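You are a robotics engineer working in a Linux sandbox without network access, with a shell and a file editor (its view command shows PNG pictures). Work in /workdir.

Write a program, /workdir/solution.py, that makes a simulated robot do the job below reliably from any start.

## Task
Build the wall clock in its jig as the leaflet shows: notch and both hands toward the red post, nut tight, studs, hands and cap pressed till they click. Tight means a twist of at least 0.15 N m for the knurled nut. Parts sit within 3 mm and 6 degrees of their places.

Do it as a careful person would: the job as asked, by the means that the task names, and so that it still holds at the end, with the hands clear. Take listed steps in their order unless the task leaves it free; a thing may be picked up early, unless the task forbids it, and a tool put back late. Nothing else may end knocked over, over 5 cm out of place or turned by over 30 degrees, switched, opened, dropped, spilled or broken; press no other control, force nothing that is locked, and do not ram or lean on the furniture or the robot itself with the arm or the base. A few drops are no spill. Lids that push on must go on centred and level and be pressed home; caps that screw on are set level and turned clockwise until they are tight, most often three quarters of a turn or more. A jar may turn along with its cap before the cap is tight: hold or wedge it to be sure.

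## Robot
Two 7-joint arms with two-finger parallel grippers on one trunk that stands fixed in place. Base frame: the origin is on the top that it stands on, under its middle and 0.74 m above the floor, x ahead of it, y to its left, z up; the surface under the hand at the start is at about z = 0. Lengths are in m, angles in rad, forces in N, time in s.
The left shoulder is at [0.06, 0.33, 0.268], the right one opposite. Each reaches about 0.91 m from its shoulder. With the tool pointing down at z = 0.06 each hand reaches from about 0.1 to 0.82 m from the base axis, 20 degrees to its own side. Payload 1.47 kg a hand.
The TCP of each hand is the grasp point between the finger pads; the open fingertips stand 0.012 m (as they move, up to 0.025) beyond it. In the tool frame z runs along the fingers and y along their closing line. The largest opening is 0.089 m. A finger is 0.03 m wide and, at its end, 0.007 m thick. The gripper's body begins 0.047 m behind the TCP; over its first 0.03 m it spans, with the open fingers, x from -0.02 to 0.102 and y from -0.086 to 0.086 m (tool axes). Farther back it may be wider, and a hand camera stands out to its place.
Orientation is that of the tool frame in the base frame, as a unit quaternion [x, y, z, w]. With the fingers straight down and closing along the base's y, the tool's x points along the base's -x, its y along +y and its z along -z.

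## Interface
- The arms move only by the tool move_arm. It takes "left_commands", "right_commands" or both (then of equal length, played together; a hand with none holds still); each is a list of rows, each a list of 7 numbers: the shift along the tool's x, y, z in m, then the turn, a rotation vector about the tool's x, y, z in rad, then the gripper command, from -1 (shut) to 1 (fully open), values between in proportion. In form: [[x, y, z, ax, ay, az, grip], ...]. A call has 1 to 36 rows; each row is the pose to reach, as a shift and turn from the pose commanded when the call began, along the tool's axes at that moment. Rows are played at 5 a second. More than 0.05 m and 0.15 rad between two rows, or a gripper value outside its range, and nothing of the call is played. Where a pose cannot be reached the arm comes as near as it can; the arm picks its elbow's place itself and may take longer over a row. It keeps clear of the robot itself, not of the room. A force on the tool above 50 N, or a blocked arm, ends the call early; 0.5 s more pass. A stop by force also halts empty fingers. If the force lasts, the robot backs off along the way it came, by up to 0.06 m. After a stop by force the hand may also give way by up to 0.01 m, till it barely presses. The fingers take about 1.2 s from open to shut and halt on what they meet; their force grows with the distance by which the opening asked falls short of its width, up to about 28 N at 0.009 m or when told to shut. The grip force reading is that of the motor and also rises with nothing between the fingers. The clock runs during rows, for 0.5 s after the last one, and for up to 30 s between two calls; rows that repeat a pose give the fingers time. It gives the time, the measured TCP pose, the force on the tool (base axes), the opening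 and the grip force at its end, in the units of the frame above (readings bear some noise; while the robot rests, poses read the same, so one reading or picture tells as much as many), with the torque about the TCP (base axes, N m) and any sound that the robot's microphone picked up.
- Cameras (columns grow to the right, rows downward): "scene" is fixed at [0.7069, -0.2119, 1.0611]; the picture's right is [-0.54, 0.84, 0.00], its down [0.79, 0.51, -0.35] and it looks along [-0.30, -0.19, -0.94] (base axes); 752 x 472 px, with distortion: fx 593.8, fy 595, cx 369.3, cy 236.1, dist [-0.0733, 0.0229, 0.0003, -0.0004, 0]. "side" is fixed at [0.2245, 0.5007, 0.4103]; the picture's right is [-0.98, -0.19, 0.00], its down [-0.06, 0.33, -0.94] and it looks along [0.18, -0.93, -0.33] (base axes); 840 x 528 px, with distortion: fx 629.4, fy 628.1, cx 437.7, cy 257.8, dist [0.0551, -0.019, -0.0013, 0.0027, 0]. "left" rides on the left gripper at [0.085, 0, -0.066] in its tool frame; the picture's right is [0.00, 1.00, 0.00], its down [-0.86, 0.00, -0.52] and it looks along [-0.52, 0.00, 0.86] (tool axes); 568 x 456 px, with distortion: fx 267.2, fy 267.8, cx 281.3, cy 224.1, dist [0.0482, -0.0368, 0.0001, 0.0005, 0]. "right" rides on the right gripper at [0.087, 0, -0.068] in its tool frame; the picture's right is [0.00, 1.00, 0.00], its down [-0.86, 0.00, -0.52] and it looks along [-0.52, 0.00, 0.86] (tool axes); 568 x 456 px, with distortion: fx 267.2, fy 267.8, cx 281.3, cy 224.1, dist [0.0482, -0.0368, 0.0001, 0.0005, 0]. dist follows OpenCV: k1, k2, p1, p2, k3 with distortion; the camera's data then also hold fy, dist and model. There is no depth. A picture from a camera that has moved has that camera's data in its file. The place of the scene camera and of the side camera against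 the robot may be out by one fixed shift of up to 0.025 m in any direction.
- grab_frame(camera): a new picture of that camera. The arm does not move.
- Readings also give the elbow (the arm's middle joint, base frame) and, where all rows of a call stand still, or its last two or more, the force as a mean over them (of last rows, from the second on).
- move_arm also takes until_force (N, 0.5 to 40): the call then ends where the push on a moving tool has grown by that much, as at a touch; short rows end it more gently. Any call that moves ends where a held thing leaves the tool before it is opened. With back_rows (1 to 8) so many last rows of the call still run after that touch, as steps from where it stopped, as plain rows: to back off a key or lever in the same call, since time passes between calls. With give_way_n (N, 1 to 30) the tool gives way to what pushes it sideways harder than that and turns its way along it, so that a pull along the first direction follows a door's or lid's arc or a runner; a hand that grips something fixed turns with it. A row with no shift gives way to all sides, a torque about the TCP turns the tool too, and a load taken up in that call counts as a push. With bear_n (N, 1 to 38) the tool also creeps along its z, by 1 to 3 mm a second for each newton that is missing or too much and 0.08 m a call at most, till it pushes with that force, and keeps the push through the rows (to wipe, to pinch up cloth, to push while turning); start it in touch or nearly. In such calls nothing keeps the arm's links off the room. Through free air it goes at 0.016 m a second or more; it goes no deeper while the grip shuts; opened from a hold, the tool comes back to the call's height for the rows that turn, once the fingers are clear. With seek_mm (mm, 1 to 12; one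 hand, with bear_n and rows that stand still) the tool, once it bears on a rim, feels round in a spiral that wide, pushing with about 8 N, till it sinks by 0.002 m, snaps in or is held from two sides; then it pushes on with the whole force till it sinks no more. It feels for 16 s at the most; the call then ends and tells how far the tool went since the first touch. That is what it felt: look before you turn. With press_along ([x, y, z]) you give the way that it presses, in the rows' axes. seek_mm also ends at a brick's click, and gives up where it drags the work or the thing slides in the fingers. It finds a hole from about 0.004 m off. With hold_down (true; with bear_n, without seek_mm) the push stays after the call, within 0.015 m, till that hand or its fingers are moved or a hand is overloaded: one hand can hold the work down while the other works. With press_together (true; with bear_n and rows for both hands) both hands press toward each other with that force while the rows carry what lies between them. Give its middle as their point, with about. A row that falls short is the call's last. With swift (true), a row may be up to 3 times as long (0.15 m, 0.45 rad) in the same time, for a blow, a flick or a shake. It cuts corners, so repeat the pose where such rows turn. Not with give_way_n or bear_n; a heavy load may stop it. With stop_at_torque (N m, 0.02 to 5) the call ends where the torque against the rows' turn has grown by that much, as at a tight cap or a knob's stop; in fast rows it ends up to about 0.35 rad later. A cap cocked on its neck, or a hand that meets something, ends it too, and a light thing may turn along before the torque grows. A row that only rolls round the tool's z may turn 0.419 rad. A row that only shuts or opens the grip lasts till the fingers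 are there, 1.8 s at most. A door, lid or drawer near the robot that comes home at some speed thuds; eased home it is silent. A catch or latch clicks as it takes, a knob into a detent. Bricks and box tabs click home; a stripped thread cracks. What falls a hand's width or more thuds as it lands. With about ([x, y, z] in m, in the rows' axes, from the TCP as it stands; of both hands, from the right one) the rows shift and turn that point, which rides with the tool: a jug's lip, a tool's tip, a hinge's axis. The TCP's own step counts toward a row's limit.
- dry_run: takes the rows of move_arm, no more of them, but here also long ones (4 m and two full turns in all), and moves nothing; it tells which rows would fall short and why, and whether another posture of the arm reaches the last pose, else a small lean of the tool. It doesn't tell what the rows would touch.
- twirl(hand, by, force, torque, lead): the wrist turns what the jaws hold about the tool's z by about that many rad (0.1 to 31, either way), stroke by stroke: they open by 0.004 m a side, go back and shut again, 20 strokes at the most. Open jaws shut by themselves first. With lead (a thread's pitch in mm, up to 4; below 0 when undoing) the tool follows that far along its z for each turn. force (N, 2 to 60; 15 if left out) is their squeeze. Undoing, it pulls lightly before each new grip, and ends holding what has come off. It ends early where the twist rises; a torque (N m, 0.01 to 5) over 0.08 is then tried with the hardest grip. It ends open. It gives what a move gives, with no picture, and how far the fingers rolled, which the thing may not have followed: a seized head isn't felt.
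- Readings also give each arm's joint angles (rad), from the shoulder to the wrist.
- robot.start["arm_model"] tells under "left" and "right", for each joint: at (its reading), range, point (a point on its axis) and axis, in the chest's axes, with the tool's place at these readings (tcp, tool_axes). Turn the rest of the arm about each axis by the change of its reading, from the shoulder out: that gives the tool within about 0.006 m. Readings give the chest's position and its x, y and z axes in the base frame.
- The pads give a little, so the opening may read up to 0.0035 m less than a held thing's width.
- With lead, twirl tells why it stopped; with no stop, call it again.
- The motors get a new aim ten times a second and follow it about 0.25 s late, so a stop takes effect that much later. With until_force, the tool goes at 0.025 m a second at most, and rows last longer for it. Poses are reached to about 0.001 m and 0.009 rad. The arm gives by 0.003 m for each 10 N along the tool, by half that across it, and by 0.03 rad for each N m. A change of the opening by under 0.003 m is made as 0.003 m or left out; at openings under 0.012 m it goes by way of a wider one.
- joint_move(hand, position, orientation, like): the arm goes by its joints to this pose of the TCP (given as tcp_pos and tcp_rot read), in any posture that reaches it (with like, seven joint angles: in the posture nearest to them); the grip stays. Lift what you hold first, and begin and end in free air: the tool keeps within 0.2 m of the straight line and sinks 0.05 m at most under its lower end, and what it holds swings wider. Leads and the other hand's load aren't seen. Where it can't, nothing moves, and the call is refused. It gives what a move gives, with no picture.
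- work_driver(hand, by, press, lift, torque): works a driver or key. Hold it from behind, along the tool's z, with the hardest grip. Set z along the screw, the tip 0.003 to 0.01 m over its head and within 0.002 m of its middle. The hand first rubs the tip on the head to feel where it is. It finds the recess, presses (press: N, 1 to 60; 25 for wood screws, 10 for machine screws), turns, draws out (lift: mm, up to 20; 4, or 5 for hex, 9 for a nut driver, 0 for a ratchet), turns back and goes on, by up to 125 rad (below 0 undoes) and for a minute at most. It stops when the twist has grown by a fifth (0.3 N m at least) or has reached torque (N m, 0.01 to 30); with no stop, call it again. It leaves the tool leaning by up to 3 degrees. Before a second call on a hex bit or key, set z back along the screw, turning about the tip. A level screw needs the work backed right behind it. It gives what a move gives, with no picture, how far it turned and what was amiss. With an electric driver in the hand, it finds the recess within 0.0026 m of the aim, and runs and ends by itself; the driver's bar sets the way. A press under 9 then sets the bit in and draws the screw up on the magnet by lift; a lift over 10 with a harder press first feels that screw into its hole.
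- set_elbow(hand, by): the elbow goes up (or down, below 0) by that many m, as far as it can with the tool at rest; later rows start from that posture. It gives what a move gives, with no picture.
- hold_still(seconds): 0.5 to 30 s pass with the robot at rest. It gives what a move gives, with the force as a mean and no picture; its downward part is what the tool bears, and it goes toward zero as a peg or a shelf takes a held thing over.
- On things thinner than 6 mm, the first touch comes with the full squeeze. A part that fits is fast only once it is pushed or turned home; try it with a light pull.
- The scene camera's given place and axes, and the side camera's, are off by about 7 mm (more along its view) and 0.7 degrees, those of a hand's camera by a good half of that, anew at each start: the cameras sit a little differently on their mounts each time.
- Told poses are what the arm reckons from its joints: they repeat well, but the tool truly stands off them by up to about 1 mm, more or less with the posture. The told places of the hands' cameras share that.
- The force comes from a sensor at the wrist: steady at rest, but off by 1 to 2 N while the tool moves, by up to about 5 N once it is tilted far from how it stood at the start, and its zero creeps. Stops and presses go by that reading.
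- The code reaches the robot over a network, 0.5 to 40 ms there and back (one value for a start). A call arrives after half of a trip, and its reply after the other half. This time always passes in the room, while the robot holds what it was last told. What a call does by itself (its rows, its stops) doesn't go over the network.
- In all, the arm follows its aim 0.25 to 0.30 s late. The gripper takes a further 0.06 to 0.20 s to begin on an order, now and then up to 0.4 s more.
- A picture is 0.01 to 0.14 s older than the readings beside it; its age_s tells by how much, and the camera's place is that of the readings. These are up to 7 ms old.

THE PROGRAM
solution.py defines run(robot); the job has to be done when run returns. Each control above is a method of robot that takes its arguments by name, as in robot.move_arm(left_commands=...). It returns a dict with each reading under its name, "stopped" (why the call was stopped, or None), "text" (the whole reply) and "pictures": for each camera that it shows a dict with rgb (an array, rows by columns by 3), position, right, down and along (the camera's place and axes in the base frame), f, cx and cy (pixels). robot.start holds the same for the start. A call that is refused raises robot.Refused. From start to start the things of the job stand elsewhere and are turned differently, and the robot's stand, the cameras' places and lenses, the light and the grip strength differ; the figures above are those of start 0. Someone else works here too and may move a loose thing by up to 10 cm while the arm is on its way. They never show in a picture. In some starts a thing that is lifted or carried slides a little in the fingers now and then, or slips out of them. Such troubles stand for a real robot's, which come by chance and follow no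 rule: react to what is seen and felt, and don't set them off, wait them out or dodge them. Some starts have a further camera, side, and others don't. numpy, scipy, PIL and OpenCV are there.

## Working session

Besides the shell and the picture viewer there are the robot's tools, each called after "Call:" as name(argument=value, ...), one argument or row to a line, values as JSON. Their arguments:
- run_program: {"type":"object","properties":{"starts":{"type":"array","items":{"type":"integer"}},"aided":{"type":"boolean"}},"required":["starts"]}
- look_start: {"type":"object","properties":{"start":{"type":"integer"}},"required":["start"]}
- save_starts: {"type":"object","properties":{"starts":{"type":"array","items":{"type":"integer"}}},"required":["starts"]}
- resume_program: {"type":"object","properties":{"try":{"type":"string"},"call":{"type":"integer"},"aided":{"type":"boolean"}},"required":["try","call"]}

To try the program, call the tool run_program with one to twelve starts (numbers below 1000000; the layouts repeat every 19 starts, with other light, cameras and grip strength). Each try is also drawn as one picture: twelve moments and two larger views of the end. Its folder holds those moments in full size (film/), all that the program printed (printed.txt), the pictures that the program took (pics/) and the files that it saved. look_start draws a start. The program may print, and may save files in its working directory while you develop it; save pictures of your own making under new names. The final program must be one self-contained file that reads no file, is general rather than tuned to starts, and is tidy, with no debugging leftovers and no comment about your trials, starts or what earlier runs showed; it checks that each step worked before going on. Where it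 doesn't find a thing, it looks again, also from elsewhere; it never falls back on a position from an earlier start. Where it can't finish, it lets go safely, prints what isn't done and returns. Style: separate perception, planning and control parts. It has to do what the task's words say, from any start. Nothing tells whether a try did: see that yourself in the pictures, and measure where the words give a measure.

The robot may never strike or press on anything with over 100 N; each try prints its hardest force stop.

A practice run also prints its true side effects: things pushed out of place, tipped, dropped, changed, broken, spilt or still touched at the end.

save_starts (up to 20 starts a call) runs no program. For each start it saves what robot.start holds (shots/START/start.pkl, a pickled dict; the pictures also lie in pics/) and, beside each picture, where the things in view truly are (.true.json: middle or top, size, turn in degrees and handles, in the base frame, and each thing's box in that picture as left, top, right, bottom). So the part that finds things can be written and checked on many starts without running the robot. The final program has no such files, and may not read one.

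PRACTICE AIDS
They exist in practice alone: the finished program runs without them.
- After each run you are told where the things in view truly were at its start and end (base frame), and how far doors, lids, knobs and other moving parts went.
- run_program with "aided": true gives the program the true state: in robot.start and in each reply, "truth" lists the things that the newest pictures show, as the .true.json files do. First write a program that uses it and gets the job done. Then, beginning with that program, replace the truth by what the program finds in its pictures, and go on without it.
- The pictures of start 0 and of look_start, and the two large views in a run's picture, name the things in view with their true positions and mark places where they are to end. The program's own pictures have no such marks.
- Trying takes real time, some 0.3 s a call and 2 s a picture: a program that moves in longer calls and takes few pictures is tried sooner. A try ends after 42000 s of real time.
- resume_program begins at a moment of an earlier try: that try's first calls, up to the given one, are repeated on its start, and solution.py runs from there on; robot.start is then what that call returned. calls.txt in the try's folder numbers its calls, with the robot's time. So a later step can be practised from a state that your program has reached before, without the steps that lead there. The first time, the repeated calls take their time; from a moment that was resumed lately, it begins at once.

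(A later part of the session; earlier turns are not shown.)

```bash
cd /workdir && cat src/40_control.py src/45_rig.py
```

```text
# ======================================================================================================================
# Control
# ======================================================================================================================

class Arm:
    """Moves one arm and keeps its latest readings."""

    HARDEST_PRESS = 43

    def __init__(self, robot, side):
        self.robot, self.side = robot, side
        self.reply = robot.start
        self.kinematics = Kinematics(robot.start, side)
        self.planner = Planner(self.kinematics)
        self.aim = self.pose
        self.grip = self.grip_for(self.opening)
        self.snaps = 0  # how many have been heard
        self.lost_load = False

    @property
    def pose(self):
        return make_pose(self.reading("tcp_pos"), Rotation.from_quat(self.reading("tcp_rot")).as_matrix())

    @property
    def posture(self):
        return self.reading("joint angles")

    @property
    def opening(self):
        return float(self.reading("gripper_width"))

    @property
    def wrench(self):
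        return np.r_[self.reading("wrist_force"), self.reading("wrist_torque")]

    def reading(self, name):
        return np.array(self.reply[f"{self.side}_{name}"], float)

    @staticmethod
    def grip_for(opening):
        return float(np.clip(2 * opening / FULL_OPENING - 1, -1, 1))

    def call(self, control, aim, **arguments):
        """Runs a control and keeps track of the commanded pose, from which the next rows count."""
        _LOG['calls'] += 1  #DBG
        self.reply = getattr(self.robot, control)(**arguments)
        _LOG['t'] = self.reply['t']  #DBG
        self.snaps += "snap" in str(self.reply.get("heard"))
        self.lost_load |= "left the tool" in str(self.reply["stopped"])
        miss = np.eye(4) if aim is None else inverse(aim) @ self.pose
        off_course = np.linalg.norm(miss[:3, 3]) > 0.0016 or np.linalg.norm(turn_of(miss)) > 0.02
        self.aim = self.pose if aim is None or off_course else aim
        log('   ', control, {k: v for k, v in arguments.items() if 'commands' not in k and k not in ('position', 'orientation', 'like', 'hand')} or '', 'p', mm(self.pose[:3, 3]), 'OFF %s %.3f' % (mm(miss[:3, 3]), np.linalg.norm(turn_of(miss))) if off_course else '', 'F', self.wrench[:3], 'w', mm(self.opening), ' | '.join(l for l in self.reply['text'].split('\n') if not l.startswith(('t:', 'left_', 'right_', 'chest')) and 'joints allow' not in l))  #DBG
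        if 'hook' in _LOG: _LOG['hook'](self)  #DBG
        return self.reply

    def rows(self, poses):
        steps = inverse(self.aim) @ np.array(poses)
        return {f"{self.side}_commands": [[*map(float, step[:3, 3]), *map(float, turn_of(step)), self.grip] for step in steps]}

    def play(self, poses, **options):
        """Passes the poses, one a row."""
        return self.call("move_arm", poses[-1], **self.rows(poses), **options)

    def can_pass(self, poses):
        """Whether the robot itself expects to get through these poses from where it stands."""
        _LOG['calls'] += 1  #DBG
        text = self.robot.dry_run(**self.rows(poses))["text"]
        if "would fall short" in text: log('DRY', text[text.find('would fall'):][:200])  #DBG
        return "would fall short" not in text

    def line(self, target, stride=0.03, swing=0.12, about=(0, 0, 0)):
        """Poses that lead from the commanded pose to the target while the tool's point `about` goes straight."""
        start, end = self.aim @ make_pose(about), target @ make_pose(about)
        step = inverse(start) @ end
        shift, turn = step[:3, 3], turn_of(step)
        count = int(np.ceil(max(np.linalg.norm(shift) / stride, np.linalg.norm(turn) / swing, 1)))
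        count = max(min(count, 34), int(np.linalg.norm(shift) / 0.04) + 1, int(np.linalg.norm(turn) / 0.13) + 1)
        return [start @ make_pose(shift * share, turn * share) @ make_pose(-np.array(about))
                for share in np.arange(1, count + 1) / count]

    def move(self, target, stride=0.03, swing=0.12, about=(0, 0, 0), rest=0, **options):
        """Goes straight to the target pose and tells whether it got there."""
        poses = self.line(target, stride, swing, about)
        reply = self.play(poses + poses[-1:] * rest, **options)
        return not reply["stopped"] and np.linalg.norm(self.pose[:3, 3] - target[:3, 3]) < 0.003

    def shift(self, shift, **options):
        return self.move(shifted(self.aim, shift), **options)

    def settle(self, target, away, tolerance=0.00025, about=(0, 0, 0)):
        """Comes up to the target from `away` again and again until the tool's point `about` lands squarely on it."""
        axis, wanted = unit(away), place(target, about)
        aim = target
        for attempt in range(8):
            self.play(self.line(shifted(aim, away)) + [aim, aim])
            miss = place(self.pose, about) - wanted
            across = miss - axis * (miss @ axis)
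            if np.linalg.norm(across) < tolerance * (1 + attempt / 6) or self.lost_load:
                break
            aim = shifted(aim, -across * (0.8 if np.linalg.norm(across) > 0.0006 else 0.35))
        return miss

    def touch(self, shift, force=3.0, stride=0.001):
        """Feels along the shift and tells whether it met something."""
        target = shifted(self.aim, shift)
        start = self.aim
        touched = bool(self.play(self.line(target, stride), until_force=force)["stopped"])
        if touched:
            way = unit(shift)
            self.aim = shifted(start, way * ((self.pose[:3, 3] - start[:3, 3]) @ way))
        return touched

    def press(self, unloaded, off_centre=0.0):
        """Bears down from a touch, step by step and without sideways load, until something snaps; then eases off.

        With `off_centre` the push is shared between the open fingers so that it acts that far along the tool's y."""
        start, snaps, load = self.aim, self.snaps, np.zeros(6)
        compliance = self.kinematics.compliance(self.posture)
        lever, hinge = start[:3, :3] @ (0, off_centre, fingertip(self.opening)), start[:3, 0]
        for _ in range(20):
            push = min(4.0, self.HARDEST_PRESS + 1 - load[2]) * Z - load[:3] * (0.7, 0.7, 0)
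            imbalance = (load[3:] - np.cross(lever, load[:3])) @ hinge if off_centre else 0.0
            give = compliance @ np.r_[push, np.cross(lever, push) - 0.7 * imbalance * hinge]
            aim = shifted(turned(self.aim, self.aim[:3, 3], -give[3:]), -give[:3])
            reply = self.play([aim] * 3)
            load = self.wrench - unloaded
            log('  press', load, mm(self.pose[:3, 3] - start[:3, 3]), self.snaps > snaps, 'at', mm((load[3:] - np.cross(lever, load[:3])) @ hinge / max(load[2], 1)), 'turn', np.degrees(turn_of(inverse(start) @ self.pose)).round(2))  #DBG
            if reply["stopped"]:
                break
            self.aim = aim
            if self.snaps > snaps or load[2] > self.HARDEST_PRESS or start[2, 3] - self.pose[2, 3] > 0.004:
                break
        self.move(start, stride=0.005, swing=0.01)

    def seek(self):
        """Lets the tool feel round for a hole on whose rim its load stands."""
        self.play([self.aim] * 3, bear_n=5, seek_mm=3, press_along=[*map(float, -self.aim[2, :3])])
        self.aim = self.pose

    def set_opening(self, opening):
        self.grip = self.grip_for(opening)
        self.play([self.aim])

    def wait(self, seconds=0.6):
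        self.call("hold_still", self.aim, seconds=seconds)

    def follow(self, route, target):
        """Passes the postures of a route by joint moves and ends at the target pose; a refused leg is halved."""
        stops = []
        for first, last in zip(route, route[1:]):
            ends = self.kinematics.forward(np.linspace(first, last, 5))[:, :3, 3]
            length = np.linalg.norm(np.diff(ends, axis=0), axis=1).sum()
            sag = min(ends[0, 2], ends[-1, 2]) - ends[:, 2].min()
            count = int(max(length / 0.4, np.abs(last - first)[:6].max() / 1.3, min(sag / 0.02, 2))) + 1
            stops += list(np.linspace(first, last, count + 1)[1:])
        for _ in range(len(stops) + 30):
            pose = self.kinematics.forward(stops[0])[0] if len(stops) > 1 else target
            try:
                self.call("joint_move", pose, hand=self.side, position=[*map(float, pose[:3, 3])],
                          orientation=[*map(float, Rotation.from_matrix(pose[:3, :3]).as_quat())],
                          like=[*map(float, stops[0])])
            except self.robot.Refused as refusal:
                log('refused', refusal, self.posture, stops[0])  #DBG
                if np.abs(stops[0] - self.posture).max() < 0.15:
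                    return False
                stops.insert(0, (stops[0] + self.posture) / 2)
                continue
            stray = np.abs(self.posture - stops.pop(0)).max()
            if stray > 0.25: log('POSTURE differs', stray, self.posture)  #DBG
            if self.reply["stopped"] or (stops and stray > 0.6):
                return False
            if not stops:
                return True
        return False

    def picture(self, camera=None):
        camera = camera or self.side
        _LOG['calls'] += 1  #DBG
        self.grabbed = self.robot.grab_frame(camera=camera)  #DBG
        return self.grabbed["pictures"][camera]  #DBG
        return self.robot.grab_frame(camera=camera)["pictures"][camera]


class Rig:
    """The working arm with its camera and its load, moving among the things on the bench."""

    SIGHTING_OFFSETS = [(-0.05, 0, 0), (-0.03, 0.04, 0), (-0.03, -0.04, 0), (0, 0.045, 0), (0, -0.045, 0), (0, 0, -0.01)]

    def __init__(self, arm, bench):
        self.arm, self.bench = arm, bench
        self.mount = np.eye(4)
        self.load = None
        self.dropped = None  # what has slipped out, and where
        self.snaps_at_take = 0

    @property
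    def load_pose(self):
        return self.arm.pose @ self.load.held

    def balls(self, opening=None):
        balls = gripper_balls(self.arm.opening if opening is None else opening)
        return balls if self.load is None else np.r_[balls, self.load.balls()]

    def rate(self, chains, margin=0.004, opening=None, solids=None):
        """For each chain of poses, the cost of passing it, and the postures along it."""
        solids = self.bench.obstacles() if solids is None else solids
        if not len(chains):
            return np.zeros(0), []
        rated = self.arm.planner.postures(chains, self.balls(opening), solids, self.arm.posture, margin, 0.1 if self.load else 0.03)
        return np.array([cost for cost, _ in rated]), [postures for _, postures in rated]

    def go(self, chains, margin=0.004, bias=0.0, opening=None, solids=None):
        """Goes to the start of the best chain of poses that the arm can pass, and tells which it is, or None."""
        costs, postures = self.rate(chains, margin, opening, solids)
        costs = costs + bias
        for index in np.argsort(costs)[:min(4, np.isfinite(costs).sum())]:
            for _ in range(2):
                route = self.arm.planner.path(self.arm.posture, postures[index][0], self.balls(), self.bench.obstacles(), bool(self.load))
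                if route is None:
                    log('no path', index)  #DBG
                    break
                arrived = self.arm.follow(route, chains[index][0])
                self.check_load()
                if self.arm.reply["stopped"]:
                    self.bench.surprises.append(Ball(self.arm.pose[:3, 3] + 0.05 * unit(chains[index][0][:3, 3] - self.arm.pose[:3, 3]), 0.03))
                    raise Trouble("the arm ran into something")
                if arrived:
                    if len(chains[index]) == 1 or self.arm.can_pass(chains[index][1:]):
                        return index
                    break
        log('NO WAY', len(chains), np.isfinite(costs).sum())  #DBG
        return None

    def reach(self, chains, place_name, **options):
        index = self.go(chains, **options)
        if index is None:
            raise Trouble(f"the arm found no way to {place_name}")
        return index

    def rise(self, height):
        """Lifts the tool until the fingertips stand at least at this height."""
        missing = height - lowest_corner(self.arm.aim)
        if missing > 0.002:
            self.arm.shift(missing * Z, stride=0.02)

    # Looking

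    def view(self, name='v'):
        self.arm.wait(0.5)
        view = View(self.arm.picture(), self.mount, self.arm.pose, self.arm.opening)
        _snap(self, name)  #DBG
        return view

    def arm_solids(self):
        """The whole arm as it stands, for the pictures of a fixed camera."""
        centres, radii = self.arm.kinematics.balls(self.arm.posture, gripper_balls(self.arm.opening)[-23:])
        return self.arm.planner.own_base + self.bench.other_arm + [Ball(*ball) for ball in zip(centres[0], radii)]

    def screens(self, but=None):
        """What may hide a thing from the hand camera."""
        return self.bench.room()[1:4] + self.bench.things(but) + self.bench.other_arm + self.arm.planner.own_base

    def look_at(self, target, distance, azimuths=ALL_ROUND, elevations=(1.3,), name='v'):
        """A view of a target from one of these directions, earlier elevations preferred, or None."""
        screens = [solid for solid in self.screens() if solid.distance(target) > 0.0045]
        for farther, lower in ((0.0, 0.0), (0.05, 0.2), (0.1, 0.2)):
            options = [(viewpoint(target, distance + farther, azimuth, elevation - lower), 0.4 * rank)
                       for rank, elevation in enumerate(elevations) for azimuth in azimuths]
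            options = [option for option in options if not hidden(screens, place(option[0], CAMERA_PLACE), target[None], 0.004)[0]]
            if self.go([[pose] for pose, _ in options], 0.008, np.array([bias for _, bias in options])) is not None:
                return self.view(name)
        return None

    def look_twice(self, target, distance, elevations, name='v'):
        """Views of a target from two sides, as far as the arm gets there."""
        first = self.look_at(target, distance, ALL_ROUND, elevations, name)
        if first is None:
            return []
        away = first.eye - target
        azimuths = np.arctan2(away[1], away[0]) + np.array([1.0, -1.0, 1.5, -1.5, 2.1, -2.1])
        second = self.look_at(target, distance, azimuths, elevations, name)
        return [first] if second is None else [first, second]

    # Taking and setting down

    def approach(self, grasps, but, margin, bias=0.0):
        """Brings the open hand over the best of the grasps. Gives that grasp and two views of the part, or None."""
        solids = self.bench.obstacles(but)
        costs = np.array([grasp.cost for grasp in grasps]) + bias
        for opening in {grasp.width + grasp.gap for grasp in grasps}:
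            group = [index for index, grasp in enumerate(grasps) if grasp.width + grasp.gap == opening]
            costs[group] += self.rate([grasps[index].chain() for index in group], margin, opening, solids)[0]
        for index in np.argsort(costs)[:min(3, np.isfinite(costs).sum())]:
            grasp = grasps[index]
            self.arm.set_opening(grasp.width + grasp.gap)
            chains = [[grasp.back(0.025 + 0.03 * share) @ make_pose(share * np.array(offset)) for share in (1, 0.8, 0.6, 0.4, 0.2)]
                      + grasp.chain() for offset in self.SIGHTING_OFFSETS]
            if self.go(chains, margin, 0.3 * np.arange(len(chains)), grasp.width + grasp.gap, solids) is not None:
                aside = self.view('aside')
                if not self.arm.move(grasp.back(0.025), until_force=6):
                    raise Trouble("the hand met something on its way to a part")
                return grasp, [aside, self.view('hover')]
        return None

    def take(self, grasp, thing, pose, squeeze=0.0):
        """Lowers the hand into a grasp, shuts it to the opening `squeeze` and lifts the thing that lies at the pose."""
        arm, way, surface = self.arm, grasp.way, grasp.spare is not None
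        arm.settle(grasp.back(0.015), -0.005 * way, 0.0004)
        touched = arm.touch((0.02 if surface else 0.015) * way, 2.5 if surface else 4, 0.002)
        short = (grasp.tool[:3, 3] - arm.pose[:3, 3]) @ way
        log('  take: touched', touched, 'short', mm(short))  #DBG
        if short > 0.0025:
            arm.move(grasp.back(0.04))
            raise Trouble(f"the fingers met something above the {thing.name}")
        if surface and (grasp.spare or not touched):
            arm.shift(-(grasp.spare if touched else 0.005) * way)
        for _ in range(3):
            arm.set_opening(squeeze)
            if not arm.reply["stopped"]:
                break
            arm.set_opening(grasp.width + grasp.gap)
        arm.wait(0.5)
        origin, caught = arm.pose, -0.0035 < arm.opening - grasp.width < 0.0025
        if caught:
            arm.lost_load = False
            self.load, self.snaps_at_take = Load(thing, squared(inverse(origin) @ pose), arm.opening, origin), arm.snaps
            log('  held', mm((inverse(origin) @ pose)[:3, 3]), mm(arm.opening))  #DBG
        else:
            arm.set_opening(grasp.width + grasp.gap)
        arm.move(grasp.back(0.035), stride=0.012)
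        if not caught:
            raise Trouble(f"the fingers missed the {thing.name}")
        self.check_load()

    def check_load(self):
        """Raises Trouble if what the hand held has left it."""
        if self.load is not None and (self.arm.opening < self.load.width - 0.0017 or self.arm.lost_load):
            self.dropped, self.load, self.arm.lost_load = (self.load.thing, self.load_pose[:3, 3]), None, False
            raise Trouble(f"the {self.dropped[0].name} slipped out of the fingers")

    def release(self, gap=0.008):
        width, self.load = self.load.width, None
        self.arm.set_opening(width + gap)
        self.arm.lost_load = False

    def set_down(self, tools, solids=None, bias=0.0):
        """Puts the load down with the tool at the best of these poses, and tells where it then lies."""
        chains = [[tool @ make_pose(-0.04 * Z), shifted(tool, 0.006 * Z)] for tool in tools]
        tool = tools[self.reach(chains, "a place to set its load down", margin=0.0, bias=bias, solids=solids)]
        self.arm.move(shifted(tool, 0.008 * Z), until_force=5)
        self.arm.touch(-0.011 * Z, 2.5)
        self.check_load()
        pose = self.load_pose
        self.release()
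        self.arm.move(self.arm.aim @ make_pose(-0.04 * Z))
        return pose

    # Fitting

    def insert(self, seat, search, start, force=2.5, seek=False, tries=9):
        """Lowers the load from the height `start` to its seat, trying offsets until it has passed all barriers."""
        arm, offset = self.arm, np.zeros(3)
        for _ in range(tries):
            above = seat @ flat_pose(*offset, start - seat[2, 3])
            arm.settle(above @ inverse(self.load.held), 0.004 * Z, about=self.load.held[:3, 3])
            self.check_load()
            landed = inverse(seat) @ self.load_pose
            for _ in range(3):
                touched = arm.touch((seat[2, 3] - 0.002 - self.load_pose[2, 3]) * Z, force)
                height = self.load_pose[2, 3]
                if not touched or height < seat[2, 3] + 0.008 or search.explains(height):
                    break
            log('  insert', self.load.thing.name, 'offset', mm(landed[:2, 3]), round(np.degrees(yaw_of(landed)), 2), 'stop', mm(height), touched)  #DBG
            if seek and not search.is_through(height):
                arm.seek()
                log('  seek', mm((inverse(seat) @ self.load_pose)[:2, 3]), mm(self.load_pose[2, 3]))  #DBG
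            self.check_load()
            if search.is_through(self.load_pose[2, 3]):
                return
            if 'peek' in _LOG: _LOG['peek']('stopped')  #DBG
            offset = search.stopped((*landed[:2, 3], yaw_of(landed)), height)
            arm.shift((start - self.load_pose[2, 3]) * Z, stride=0.005)
        raise Trouble(f"the {self.load.thing.name} did not go on")

    def press_home(self, tools, opening, through):
        """Presses with the fingertips, which touch at each of these tool poses, on a line through a point.

        Tells whether something clicked."""
        arm, snaps = self.arm, self.arm.snaps
        arm.set_opening(opening)
        nearest = min(tools, key=lambda tool: np.linalg.norm(turn_of(inverse(tool) @ arm.aim)))
        step = inverse(nearest) @ arm.aim
        if np.linalg.norm(step[:2, 3]) > 0.005 or np.linalg.norm(turn_of(step)) > 0.3:
            chains = [[shifted(tool, 0.03 * Z), shifted(tool, 0.004 * Z)] for tool in tools]
            nearest = tools[self.reach(chains, "a part that is to be pressed", margin=0.001)]
        arm.settle(shifted(nearest, 0.014 * Z), 0.005 * Z, 0.0004)
        unloaded = arm.wrench
        for _ in range(2):
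            touched = arm.touch((nearest[2, 3] - 0.004 - arm.aim[2, 3]) * Z, 2.5)
            if not touched or arm.pose[2, 3] < nearest[2, 3] + 0.003:
                break
        log('  press from', mm(arm.pose[:3, 3] - nearest[:3, 3]), touched)  #DBG
        if touched:
            arm.press(unloaded, round(place(inverse(nearest), through)[1], 3))
        arm.move(shifted(nearest, 0.03 * Z))
        return arm.snaps > snaps
```

```bash
cd /workdir && cat src/47_scout.py src/60_debug.py dev/strict.py dev/build.py dev/seg.sh dev/lg.sh
```

```text
class Scout:
    """Takes the hand camera where it is needed to find and measure things, and enters them on the bench's map."""

    def __init__(self, rig):
        self.rig, self.bench = rig, rig.bench
        self.missing = [STUD_BODY] * 4 + [NUT_BODY, CAP_BODY]  # loose parts that have yet to be found
        self.scene_mount, self.scene_quality = None, 0.45

    def calibrate(self):
        """Measures the jig and, with it, how the hand camera sits on its mount. Gives the views that it took."""
        rig, bench, views = self.rig, self.bench, []
        overview = rig.look_at(place(bench.jig, (0.02, 0, 0.11)), 0.24, elevations=(1.4, 1.2), name='over')
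        if overview is not None:
            turns = np.radians(np.arange(-15, 16, 1.5))
            bench.jig = search([overview], JIG_MARKS, (-0.07, -0.07), (0.07, 0.07), turns, bench.jig, 0.003)[0][1]
        first = yaw_of(rig.arm.pose)
        for quarter in range(4):
            azimuths = first + quarter * np.pi / 2 + np.array([0.0, -0.3, 0.3])
            target = place(bench.jig, (0.012, 0.012, 0.068)) + (0.045 - 0.03 * quarter) * heading(azimuths[0] + np.pi / 2)
            views.append(rig.look_at(target, 0.19, azimuths, (1.3, 1.05) if quarter % 2 else (0.95, 1.2), name='jig'))
        views = [view for view in views if view is not None]
        if len(views) >= 3:
            guess = best_turn(views, jig_outline(), bench.jig, np.radians(np.arange(-21, 22, 3)), 27, jig_solids)
            if self.adopt_calibration(*calibrate(views, guess)):
                return views
        raise Trouble("the jig could not be measured")

    def adopt_calibration(self, mount, jig, support):
        log('calib', mm(mount[:3, 3]), np.degrees(turn_of(mount)), mm(jig[:3, 3]), np.degrees(yaw_of(jig)), support)  #DBG
        if support > 0.7:
            self.rig.mount, self.bench.jig, self.bench.shaft = mount, jig, jig
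        return support > 0.7

    def survey(self, views=(), low=Bench.AREA_LOW, high=Bench.AREA_HIGH, sweep=0):
        """Adds views from above until the open spots of a part of the work area have been seen twice.

        Each later sweep looks from other sides and from lower down."""
        bench, rig, views = self.bench, self.rig, list(views)
        solids = rig.screens() + ([leaflet_solid(bench.jig @ flat_pose(0.25, 0))] if bench.leaflet is None else [])
        spots = bench.surface(0.025, low, high).reshape(-1, 3) + 0.012 * Z
        spots = spots[distance_to(solids, spots) > 0.005]
        targets = [np.linspace(start + 0.13, end - 0.13, int((end - start) / 0.18) + 1) for start, end in zip(low, high)]
        poses = [viewpoint(place(bench.jig, target), 0.3 - 0.04 * min(sweep, 1), azimuth + 0.4 * sweep, (1.4, 1.05, 0.8)[sweep % 3])
                 for azimuth in np.arange(6) * np.pi / 3 for target in lattice(*targets, 0.0)]
        poses = [pose for pose, cost in zip(poses, rig.rate([[pose] for pose in poses], 0.015)[0]) if cost < 1.8]

        def covered(view):
            return view.sees(spots, solids, 0.004) & (np.linalg.norm(spots - view.eye, axis=1) < 0.42)

        example = views[0] if views else rig.view()
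        covers = [covered(example.moved_to(pose)) for pose in poses]
        seen = sum(covered(view) * 1 for view in views) + np.zeros(len(spots))
        for _ in range(min(9, len(poses))):
            gains = np.array([np.mean(cover * np.select([seen == 0, seen == 1], [1.0, 0.4])) for cover in covers])
            if gains.max() < 0.02:
                break
            picks = np.argsort(-gains)[:8]
            index = rig.go([[poses[pick]] for pick in picks], 0.015, -4 * gains[picks] / gains.max())
            if index is None:
                break
            views.append(rig.view('survey'))
            poses.pop(picks[index])
            seen += covers.pop(picks[index])
            log('survey', gains[picks[index]], np.mean(seen == 0), np.mean(seen == 1))  #DBG
        return views

    def take_stock(self, views):
        """Finds the leaflet, the parts board, the face and the loose parts."""
        bench = self.bench
        for sweep in range(3):
            views = self.survey(views if sweep == 0 else (), sweep=sweep)
            if sweep == 0 and not self.adopt_calibration(*calibrate(views, bench.jig, (4, 0))):
                views = [view.remounted(self.rig.mount) for view in views]
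            if bench.leaflet is None:
                leaflet, support = find_leaflet(views, bench.jig, jig_solids(bench.jig))
                log('leaflet', mm(place(inverse(bench.jig), leaflet[:3, 3])), support)  #DBG
                bench.leaflet = leaflet if support > 0.3 else None
            if bench.board is None:
                self.enter_board(views)
            if bench.face is None:
                self.enter_face(views)
            if bench.board is not None and bench.face is not None:
                self.enter_items(views)
                if not self.missing or sweep > 0:
                    return
        raise Trouble("the parts board or the clock face was not found")

    def enter_board(self, views):
        bench = self.bench
        board, support = find_board(views, bench.jig, Bench.AREA_LOW, Bench.AREA_HIGH, jig_solids(bench.jig))
        log('board', mm(place(inverse(bench.jig), board[:3, 3])), support)  #DBG
        if support > 0.45:
            bench.board = board
            bench.waiting = {part: board @ flat_pose(*part.slot, RIDGE_TOP) for part in bench.waiting or BOARD_PARTS}

    def enter_face(self, views):
        bench = self.bench
        face, support = find_face(views, bench.jig, Bench.AREA_LOW, Bench.AREA_HIGH, jig_solids(bench.jig))
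        log('face', mm(place(inverse(bench.jig), face[:3, 3])), np.degrees(yaw_of(inverse(bench.jig) @ face)), support)  #DBG
        if support > 0.55:
            bench.face = face
            bench.stand = face[:2, 3] if bench.stand is None else bench.stand

    def enter_items(self, views, low=Bench.AREA_LOW, high=Bench.AREA_HIGH):
        for item in find_items(views, self.bench.surface(0.002, low, high), self.rig.screens(), self.missing, self.bench.loose):
            self.bench.loose.append(item)
            self.missing.remove(item.body)
        log('missing', [body.name for body in self.missing])  #DBG

    def look_for(self, body, near=None):
        """Searches for a loose part, first round the point where it was last seen and then everywhere."""
        areas = [(Bench.AREA_LOW, Bench.AREA_HIGH, sweep) for sweep in range(3)]
        if near is not None:
            middle = place(inverse(self.bench.jig), near)[:2]
            areas = [(middle - 0.135, middle + 0.135, sweep) for sweep in range(2)] + areas
        count = self.missing.count(body)
        for low, high, sweep in areas:
            self.enter_items(self.survey((), low, high, sweep), low, high)
            if self.missing.count(body) < count:
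                return
        raise Trouble(f"a {body.name} was not found")

    def lose(self, item):
        self.bench.loose.remove(item)
        self.missing.append(item.body)

    def inspect(self, item):
        """Measures a loose part from close by and tells whether it is still there."""
        views = self.rig.look_twice(item.centre, 0.15, (1.1, 1.35, 0.8), name='inspect')
        if not views:
            return True
        level = self.bench.level_under(item)
        pose, mismatch = locate_body(views, item.body, item.centre, level, self.rig.screens() + self.bench.neighbours(item), item.pose)
        log('inspect', item.body.name, len(views), mm(place(pose, item.body.middle) - item.centre), pose[:3, 2], mismatch)  #DBG
        _tell(self.rig, item.body, pose)  #DBG
        if mismatch < MISMATCH_LIMIT:
            item.pose = pose
        return mismatch < MISMATCH_LIMIT

    def measure_face(self):
        """Measures the face on its stand from close by; if it is not where it was, searches for it."""
        bench = self.bench
        for sweep in range(3):
            views = self.rig.look_twice(bench.face[:3, 3] + 0.006 * Z, 0.21, (1.3, 1.1), name='face')
            solids = self.rig.screens(bench.face)
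            disc, _ = best_fit(views, disc_outline(), [bench.face], (0.01, 0.01, 0.001, 1e-6, 1e-6, 1e-6), solids)
            face, support = fit_face(views, turn_to_notch(views, disc, solids), solids)
            log('face', mm(place(inverse(bench.jig), face[:3, 3])), np.degrees(turn_of(inverse(bench.jig) @ face)), support)  #DBG
            _tell(self.rig, 'face', face)  #DBG
            if support > 0.6:
                bench.face = flat_pose(*face[:2, 3], yaw_of(face), face[2, 3])
                return
            self.enter_face(self.survey(sweep=sweep))
        raise Trouble("the clock face was not found on its stand")

    def measure_dial(self, views):
        """Measures the face in the jig and tells the share of its edges that was found."""
        bench = self.bench
        guess = shifted(bench.face_seat, FACE_THICKNESS * Z) if bench.dial is None else bench.dial
        solids = bench.fittings + jig_solids(bench.jig)[3:5] + ([Ball(self.rig.load_pose[:3, 3], 0.013)] if self.rig.load else [])
        dial, support = fit_face(views, guess, solids, (0.002, 0.002, 0.002, 0.005, 0.005, 0.01), 4)
        log('dial', mm(place(inverse(bench.jig), dial[:3, 3])), np.degrees(turn_of(inverse(bench.jig) @ dial)), support)  #DBG
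        return dial, support

    def sight_shaft(self, stack):
        """Measures the shaft, on which the parts stand as high as `stack`, and gives the views that it took."""
        bench = self.bench
        views = self.rig.look_twice(bench.shaft[:3, 3] + (SHAFT_TIP + 0.003) * Z, 0.135, (1.0, 1.2, 0.85), name='shaft')
        if stack < SHAFT_TIP - 0.008:
            shaft, support = locate_shaft(views, bench.shaft, stack, [])
            log('shaft', mm(place(inverse(bench.jig), shaft[:3, 3])), support, len(views))  #DBG
            if support > 0.5 and len(views) == 2 and np.linalg.norm((shaft - bench.jig)[:2, 3]) < 0.003:
                bench.shaft = flat_pose(*shaft[:2, 3], yaw_of(bench.jig))
        return views

    def align_scene_camera(self):
        """Corrects the fixed camera's place by the jig, if it now sees the jig better than before."""
        view, jig = View(self.rig.arm.picture("scene")), self.bench.jig
        _snap(self.rig, 'scene')  #DBG
        solids = jig_solids(jig) + self.rig.arm_solids()
        seen, support = fit_outline([view], jig_outline(), jig, solids, (0.02, 0.02, 0.015, 1e-6, 1e-6, 0.015), 24)
        quality = support * np.mean(view.sees(place(jig, ring(0.06, POST_TOP)), self.rig.arm_solids()))
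        log('scene', mm((seen - jig)[:3, 3]), np.degrees(yaw_of(inverse(jig) @ seen)), support, quality)  #DBG
        if quality > self.scene_quality:
            self.scene_mount, self.scene_quality = inverse(view.told) @ jig @ inverse(seen) @ view.told, quality

    def sight_held_face(self):
        """Corrects the face's pose in the fingers if the fixed camera shows that it has slid."""
        rig = self.rig
        if self.scene_mount is None:
            return
        rig.arm.wait(0.5)
        view, expected = View(rig.arm.picture("scene"), self.scene_mount), rig.load_pose @ make_pose(FACE_THICKNESS * Z)
        _snap(self.rig, 'heldface')  #DBG
        face, support = fit_face([view], expected, rig.arm_solids(), (0.005, 0.005, 1e-6, 1e-6, 1e-6, 0.05), 6)
        slide = inverse(expected) @ face
        log('held face', mm(slide[:3, 3]), np.degrees(yaw_of(slide)), support, 'at', mm(place(inverse(self.bench.jig), face[:3, 3])))  #DBG
        _tell(self.rig, 'face', expected)  #DBG
        if support > 0.6 and np.linalg.norm(slide[:2, 3]) + 0.1 * abs(yaw_of(slide)) > 0.002:
            rig.load.held = rig.load.held @ slide

    def sight_load(self):
        """Corrects the pose of a small part in the fingers if the hand camera shows that it has slid."""
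        rig, view = self.rig, self.rig.view('held')
        rig.check_load()
        thing = rig.load.thing
        if isinstance(thing, Part):
            pose, support = fit_outline([view], part_outline(thing), rig.load_pose, (), (0.002, 0.002, 0.001, 0.01, 0.01, 0.03 if thing.blade else 1e-4), 3, margin=0.0)
            log('in hand', thing.name, mm((inverse(view.tool) @ pose - rig.load.held)[:3, 3]), np.degrees(turn_of(inverse(rig.load_pose) @ pose)), support)  #DBG
        _tell(rig, thing, rig.load_pose)  #DBG
def _snap(rig, name):  #DBG
    a = rig.arm; r = a.grabbed; cam = next(iter(r['pictures'])); _LOG['truth'] = r.get('truth')  #DBG
    ld = rig.load  #DBG
    pickle.dump({'pic': dict(r['pictures'][cam]), 'tool': a.pose if cam == a.side else None, 'tool_': a.pose, 'w': a.opening, 'truth': r.get('truth'), 'q': a.posture, 'mount': rig.mount if cam == a.side else np.eye(4), 'jig': rig.bench.jig, 'shaft': rig.bench.shaft, 'load': ld and (ld.thing.name, ld.held)}, open('%04d_%s.pkl' % (_LOG['calls'], name), 'wb'))  #DBG
_NAMES = {'hanger': ('steel hanger', (.021, 0, .001)), 'rubber washer': ('rubber washer', (0, 0, .0015)), 'brass washer': ('brass washer', (0, 0, .001)), 'nut': ('knurled nut', (0, 0, .0045)), 'hour hand': ('short hour hand', (.018, 0, .0035)), 'minute hand': ('long minute hand', (.028, 0, .0035)), 'cap': ('white cap', (0, 0, .0055)), 'stud': ('hour stud', (0, 0, .002)), 'face': ('poured clock face', (0, 0, -.003)), 'clock face': ('poured clock face', (0, 0, .003))}  #DBG
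def _tell(rig, thing, pose):  #DBG
    name, off = _NAMES[getattr(thing, 'name', thing)]; c = place(pose, off)  #DBG
    ts = [t for t in _LOG.get('truth') or [] if t['name'] == name]  #DBG
    if not ts: return log('    TRUTH', name, 'not shown') if _LOG.get('truth') is not None else None  #DBG
    t = min(ts, key=lambda t: np.linalg.norm(t['centre'] - c)); d = np.array(t['centre']) - c  #DBG
    log('    TRUTH', name, 'minus expected: tool', mm(d @ rig.arm.pose[:3, :3]).round(1), 'jig', mm(d @ rig.bench.jig[:3, :3]).round(1), 'yaw', round(np.degrees(wrap(np.radians(t['yaw'] + 90) - yaw_of(pose)))), 'tilt', t['tilt'], round(np.degrees(np.arccos(np.clip(pose[2, 2], -1, 1)))), t['foot_top_z'])  #DBG
def _watch_over(job):  #DBG
    def hook(a):  #DBG
        if a is not job.arm: return  #DBG
        c, r = a.kinematics.balls(a.posture, np.zeros((0, 4))); b = job.bench; s = b.room() + b.things()  #DBG
        g = np.array([x.distance(c[0]) - r for x in s]); i, j = np.unravel_index(g.argmin(), g.shape)  #DBG
        if g.min() < 0.004: log('LINK CLOSE', mm(g.min()), 'solid', i, 'ball', j, a.posture)  #DBG
    def peek(name):  #DBG
        job.arm.picture('scene' if job.rig.load and job.rig.load.thing is FACE else None); _snap(job.rig, name)  #DBG
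        if job.rig.load: _tell(job.rig, job.rig.load.thing, job.rig.load_pose)  #DBG
    _LOG['hook'] = hook; _LOG['peek'] = peek  #DBG
def _save(job, number, name):  #DBG
    log('STEP', number, name)  #DBG
    names = {id(v): k for k, v in globals().items() if isinstance(v, (Part, Body)) or (isinstance(v, type) and v.__module__ == Job.__module__)}  #DBG
    names[id(job.robot)] = 'robot'  #DBG
    class P(pickle.Pickler):  #DBG
        def persistent_id(s, o): return names.get(id(o))  #DBG
    if job.arm is None: return  #DBG
    reply = job.arm.reply; job.arm.grabbed = None; job.arm.reply = {k: v for k, v in reply.items() if k != 'pictures'}  #DBG
    with open('state_%02d.pk' % number, 'wb') as f: P(f).dump((job, number, _LOG['calls']))  #DBG
def _restore(robot, path):  #DBG
    class U(pickle.Unpickler):  #DBG
        def persistent_load(s, k): return robot if k == 'robot' else globals()[k]  #DBG
    job, _LOG['from'], _LOG['calls'] = U(open(path, 'rb')).load(); _watch_over(job); job.arm.planner = Planner(job.arm.kinematics); job.bench.__dict__.setdefault('surprises', [])  #DBG
    return job  #DBG
def run(robot):  #DBG
    _watch(2400)  #DBG
    try:  #DBG
        job = _restore(robot, RESUME) if 'RESUME' in globals() else Job(robot)  #DBG
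        for shortfall in job.build(): print('Not done:', shortfall); log('NOT DONE', shortfall)  #DBG
        log('END'); job.arm.picture('scene'); _snap(job.rig, 'end')  #DBG
    except BaseException: log(traceback.format_exc()); print('EXC')  #DBG
_LOG['strict']=True
import sys, glob, re
args=sys.argv[1:]
final='final' in args
extra=[a for a in args if a.endswith('.py')]
text=''.join(open(f).read() for f in sorted(glob.glob('/workdir/src/*.py')))
for e in extra: text+='\n'+open(e).read()
if final:
    text=''.join(l for l in text.splitlines(True) if '#DBG' not in l).rstrip()+'\n'
open('/workdir/solution.py' if 'lib' not in args else '/workdir/dev/sol.py','w').write(text)
if not extra and not final: open('/workdir/dev/sol.py','w').write(text)
compile(text,'solution','exec')
#!/bin/bash
# seg.sh run from to [all]: log lines between call numbers
awk -v a=$2 -v b=$3 '{n=substr($1,2)+0} n>=a && n<=b' runs/$1/log.txt | { if [ -z "$4" ]; then grep -v -E '^\[[0-9 ]+\]     (move_arm|joint_move|hold_still)|  press \[|survey 0'; else cat; fi; } | sed -E 's/^\[([0-9]+) [0-9]+ [0-9]+\] */\1 /; s/ +/ /g; s/([0-9]\.[0-9]{3})[0-9]+/\1/g; s/; the commanded pose.*//; s/the force on the tool changed by as much as was asked/touch/; s/minus expected: //' | cut -c1-${W:-170}
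#!/bin/bash
# lg.sh run [from-step] : the log without plain calls
grep -v -E '^\[[0-9 ]+\]     (move_arm|joint_move|hold_still)|  press \[|survey 0' runs/$1/log.txt | awk -v s="$2" 'BEGIN{on=(s=="")} index($0,"STEP " s " "){on=1} on' | cut -c1-${W:-190}
```

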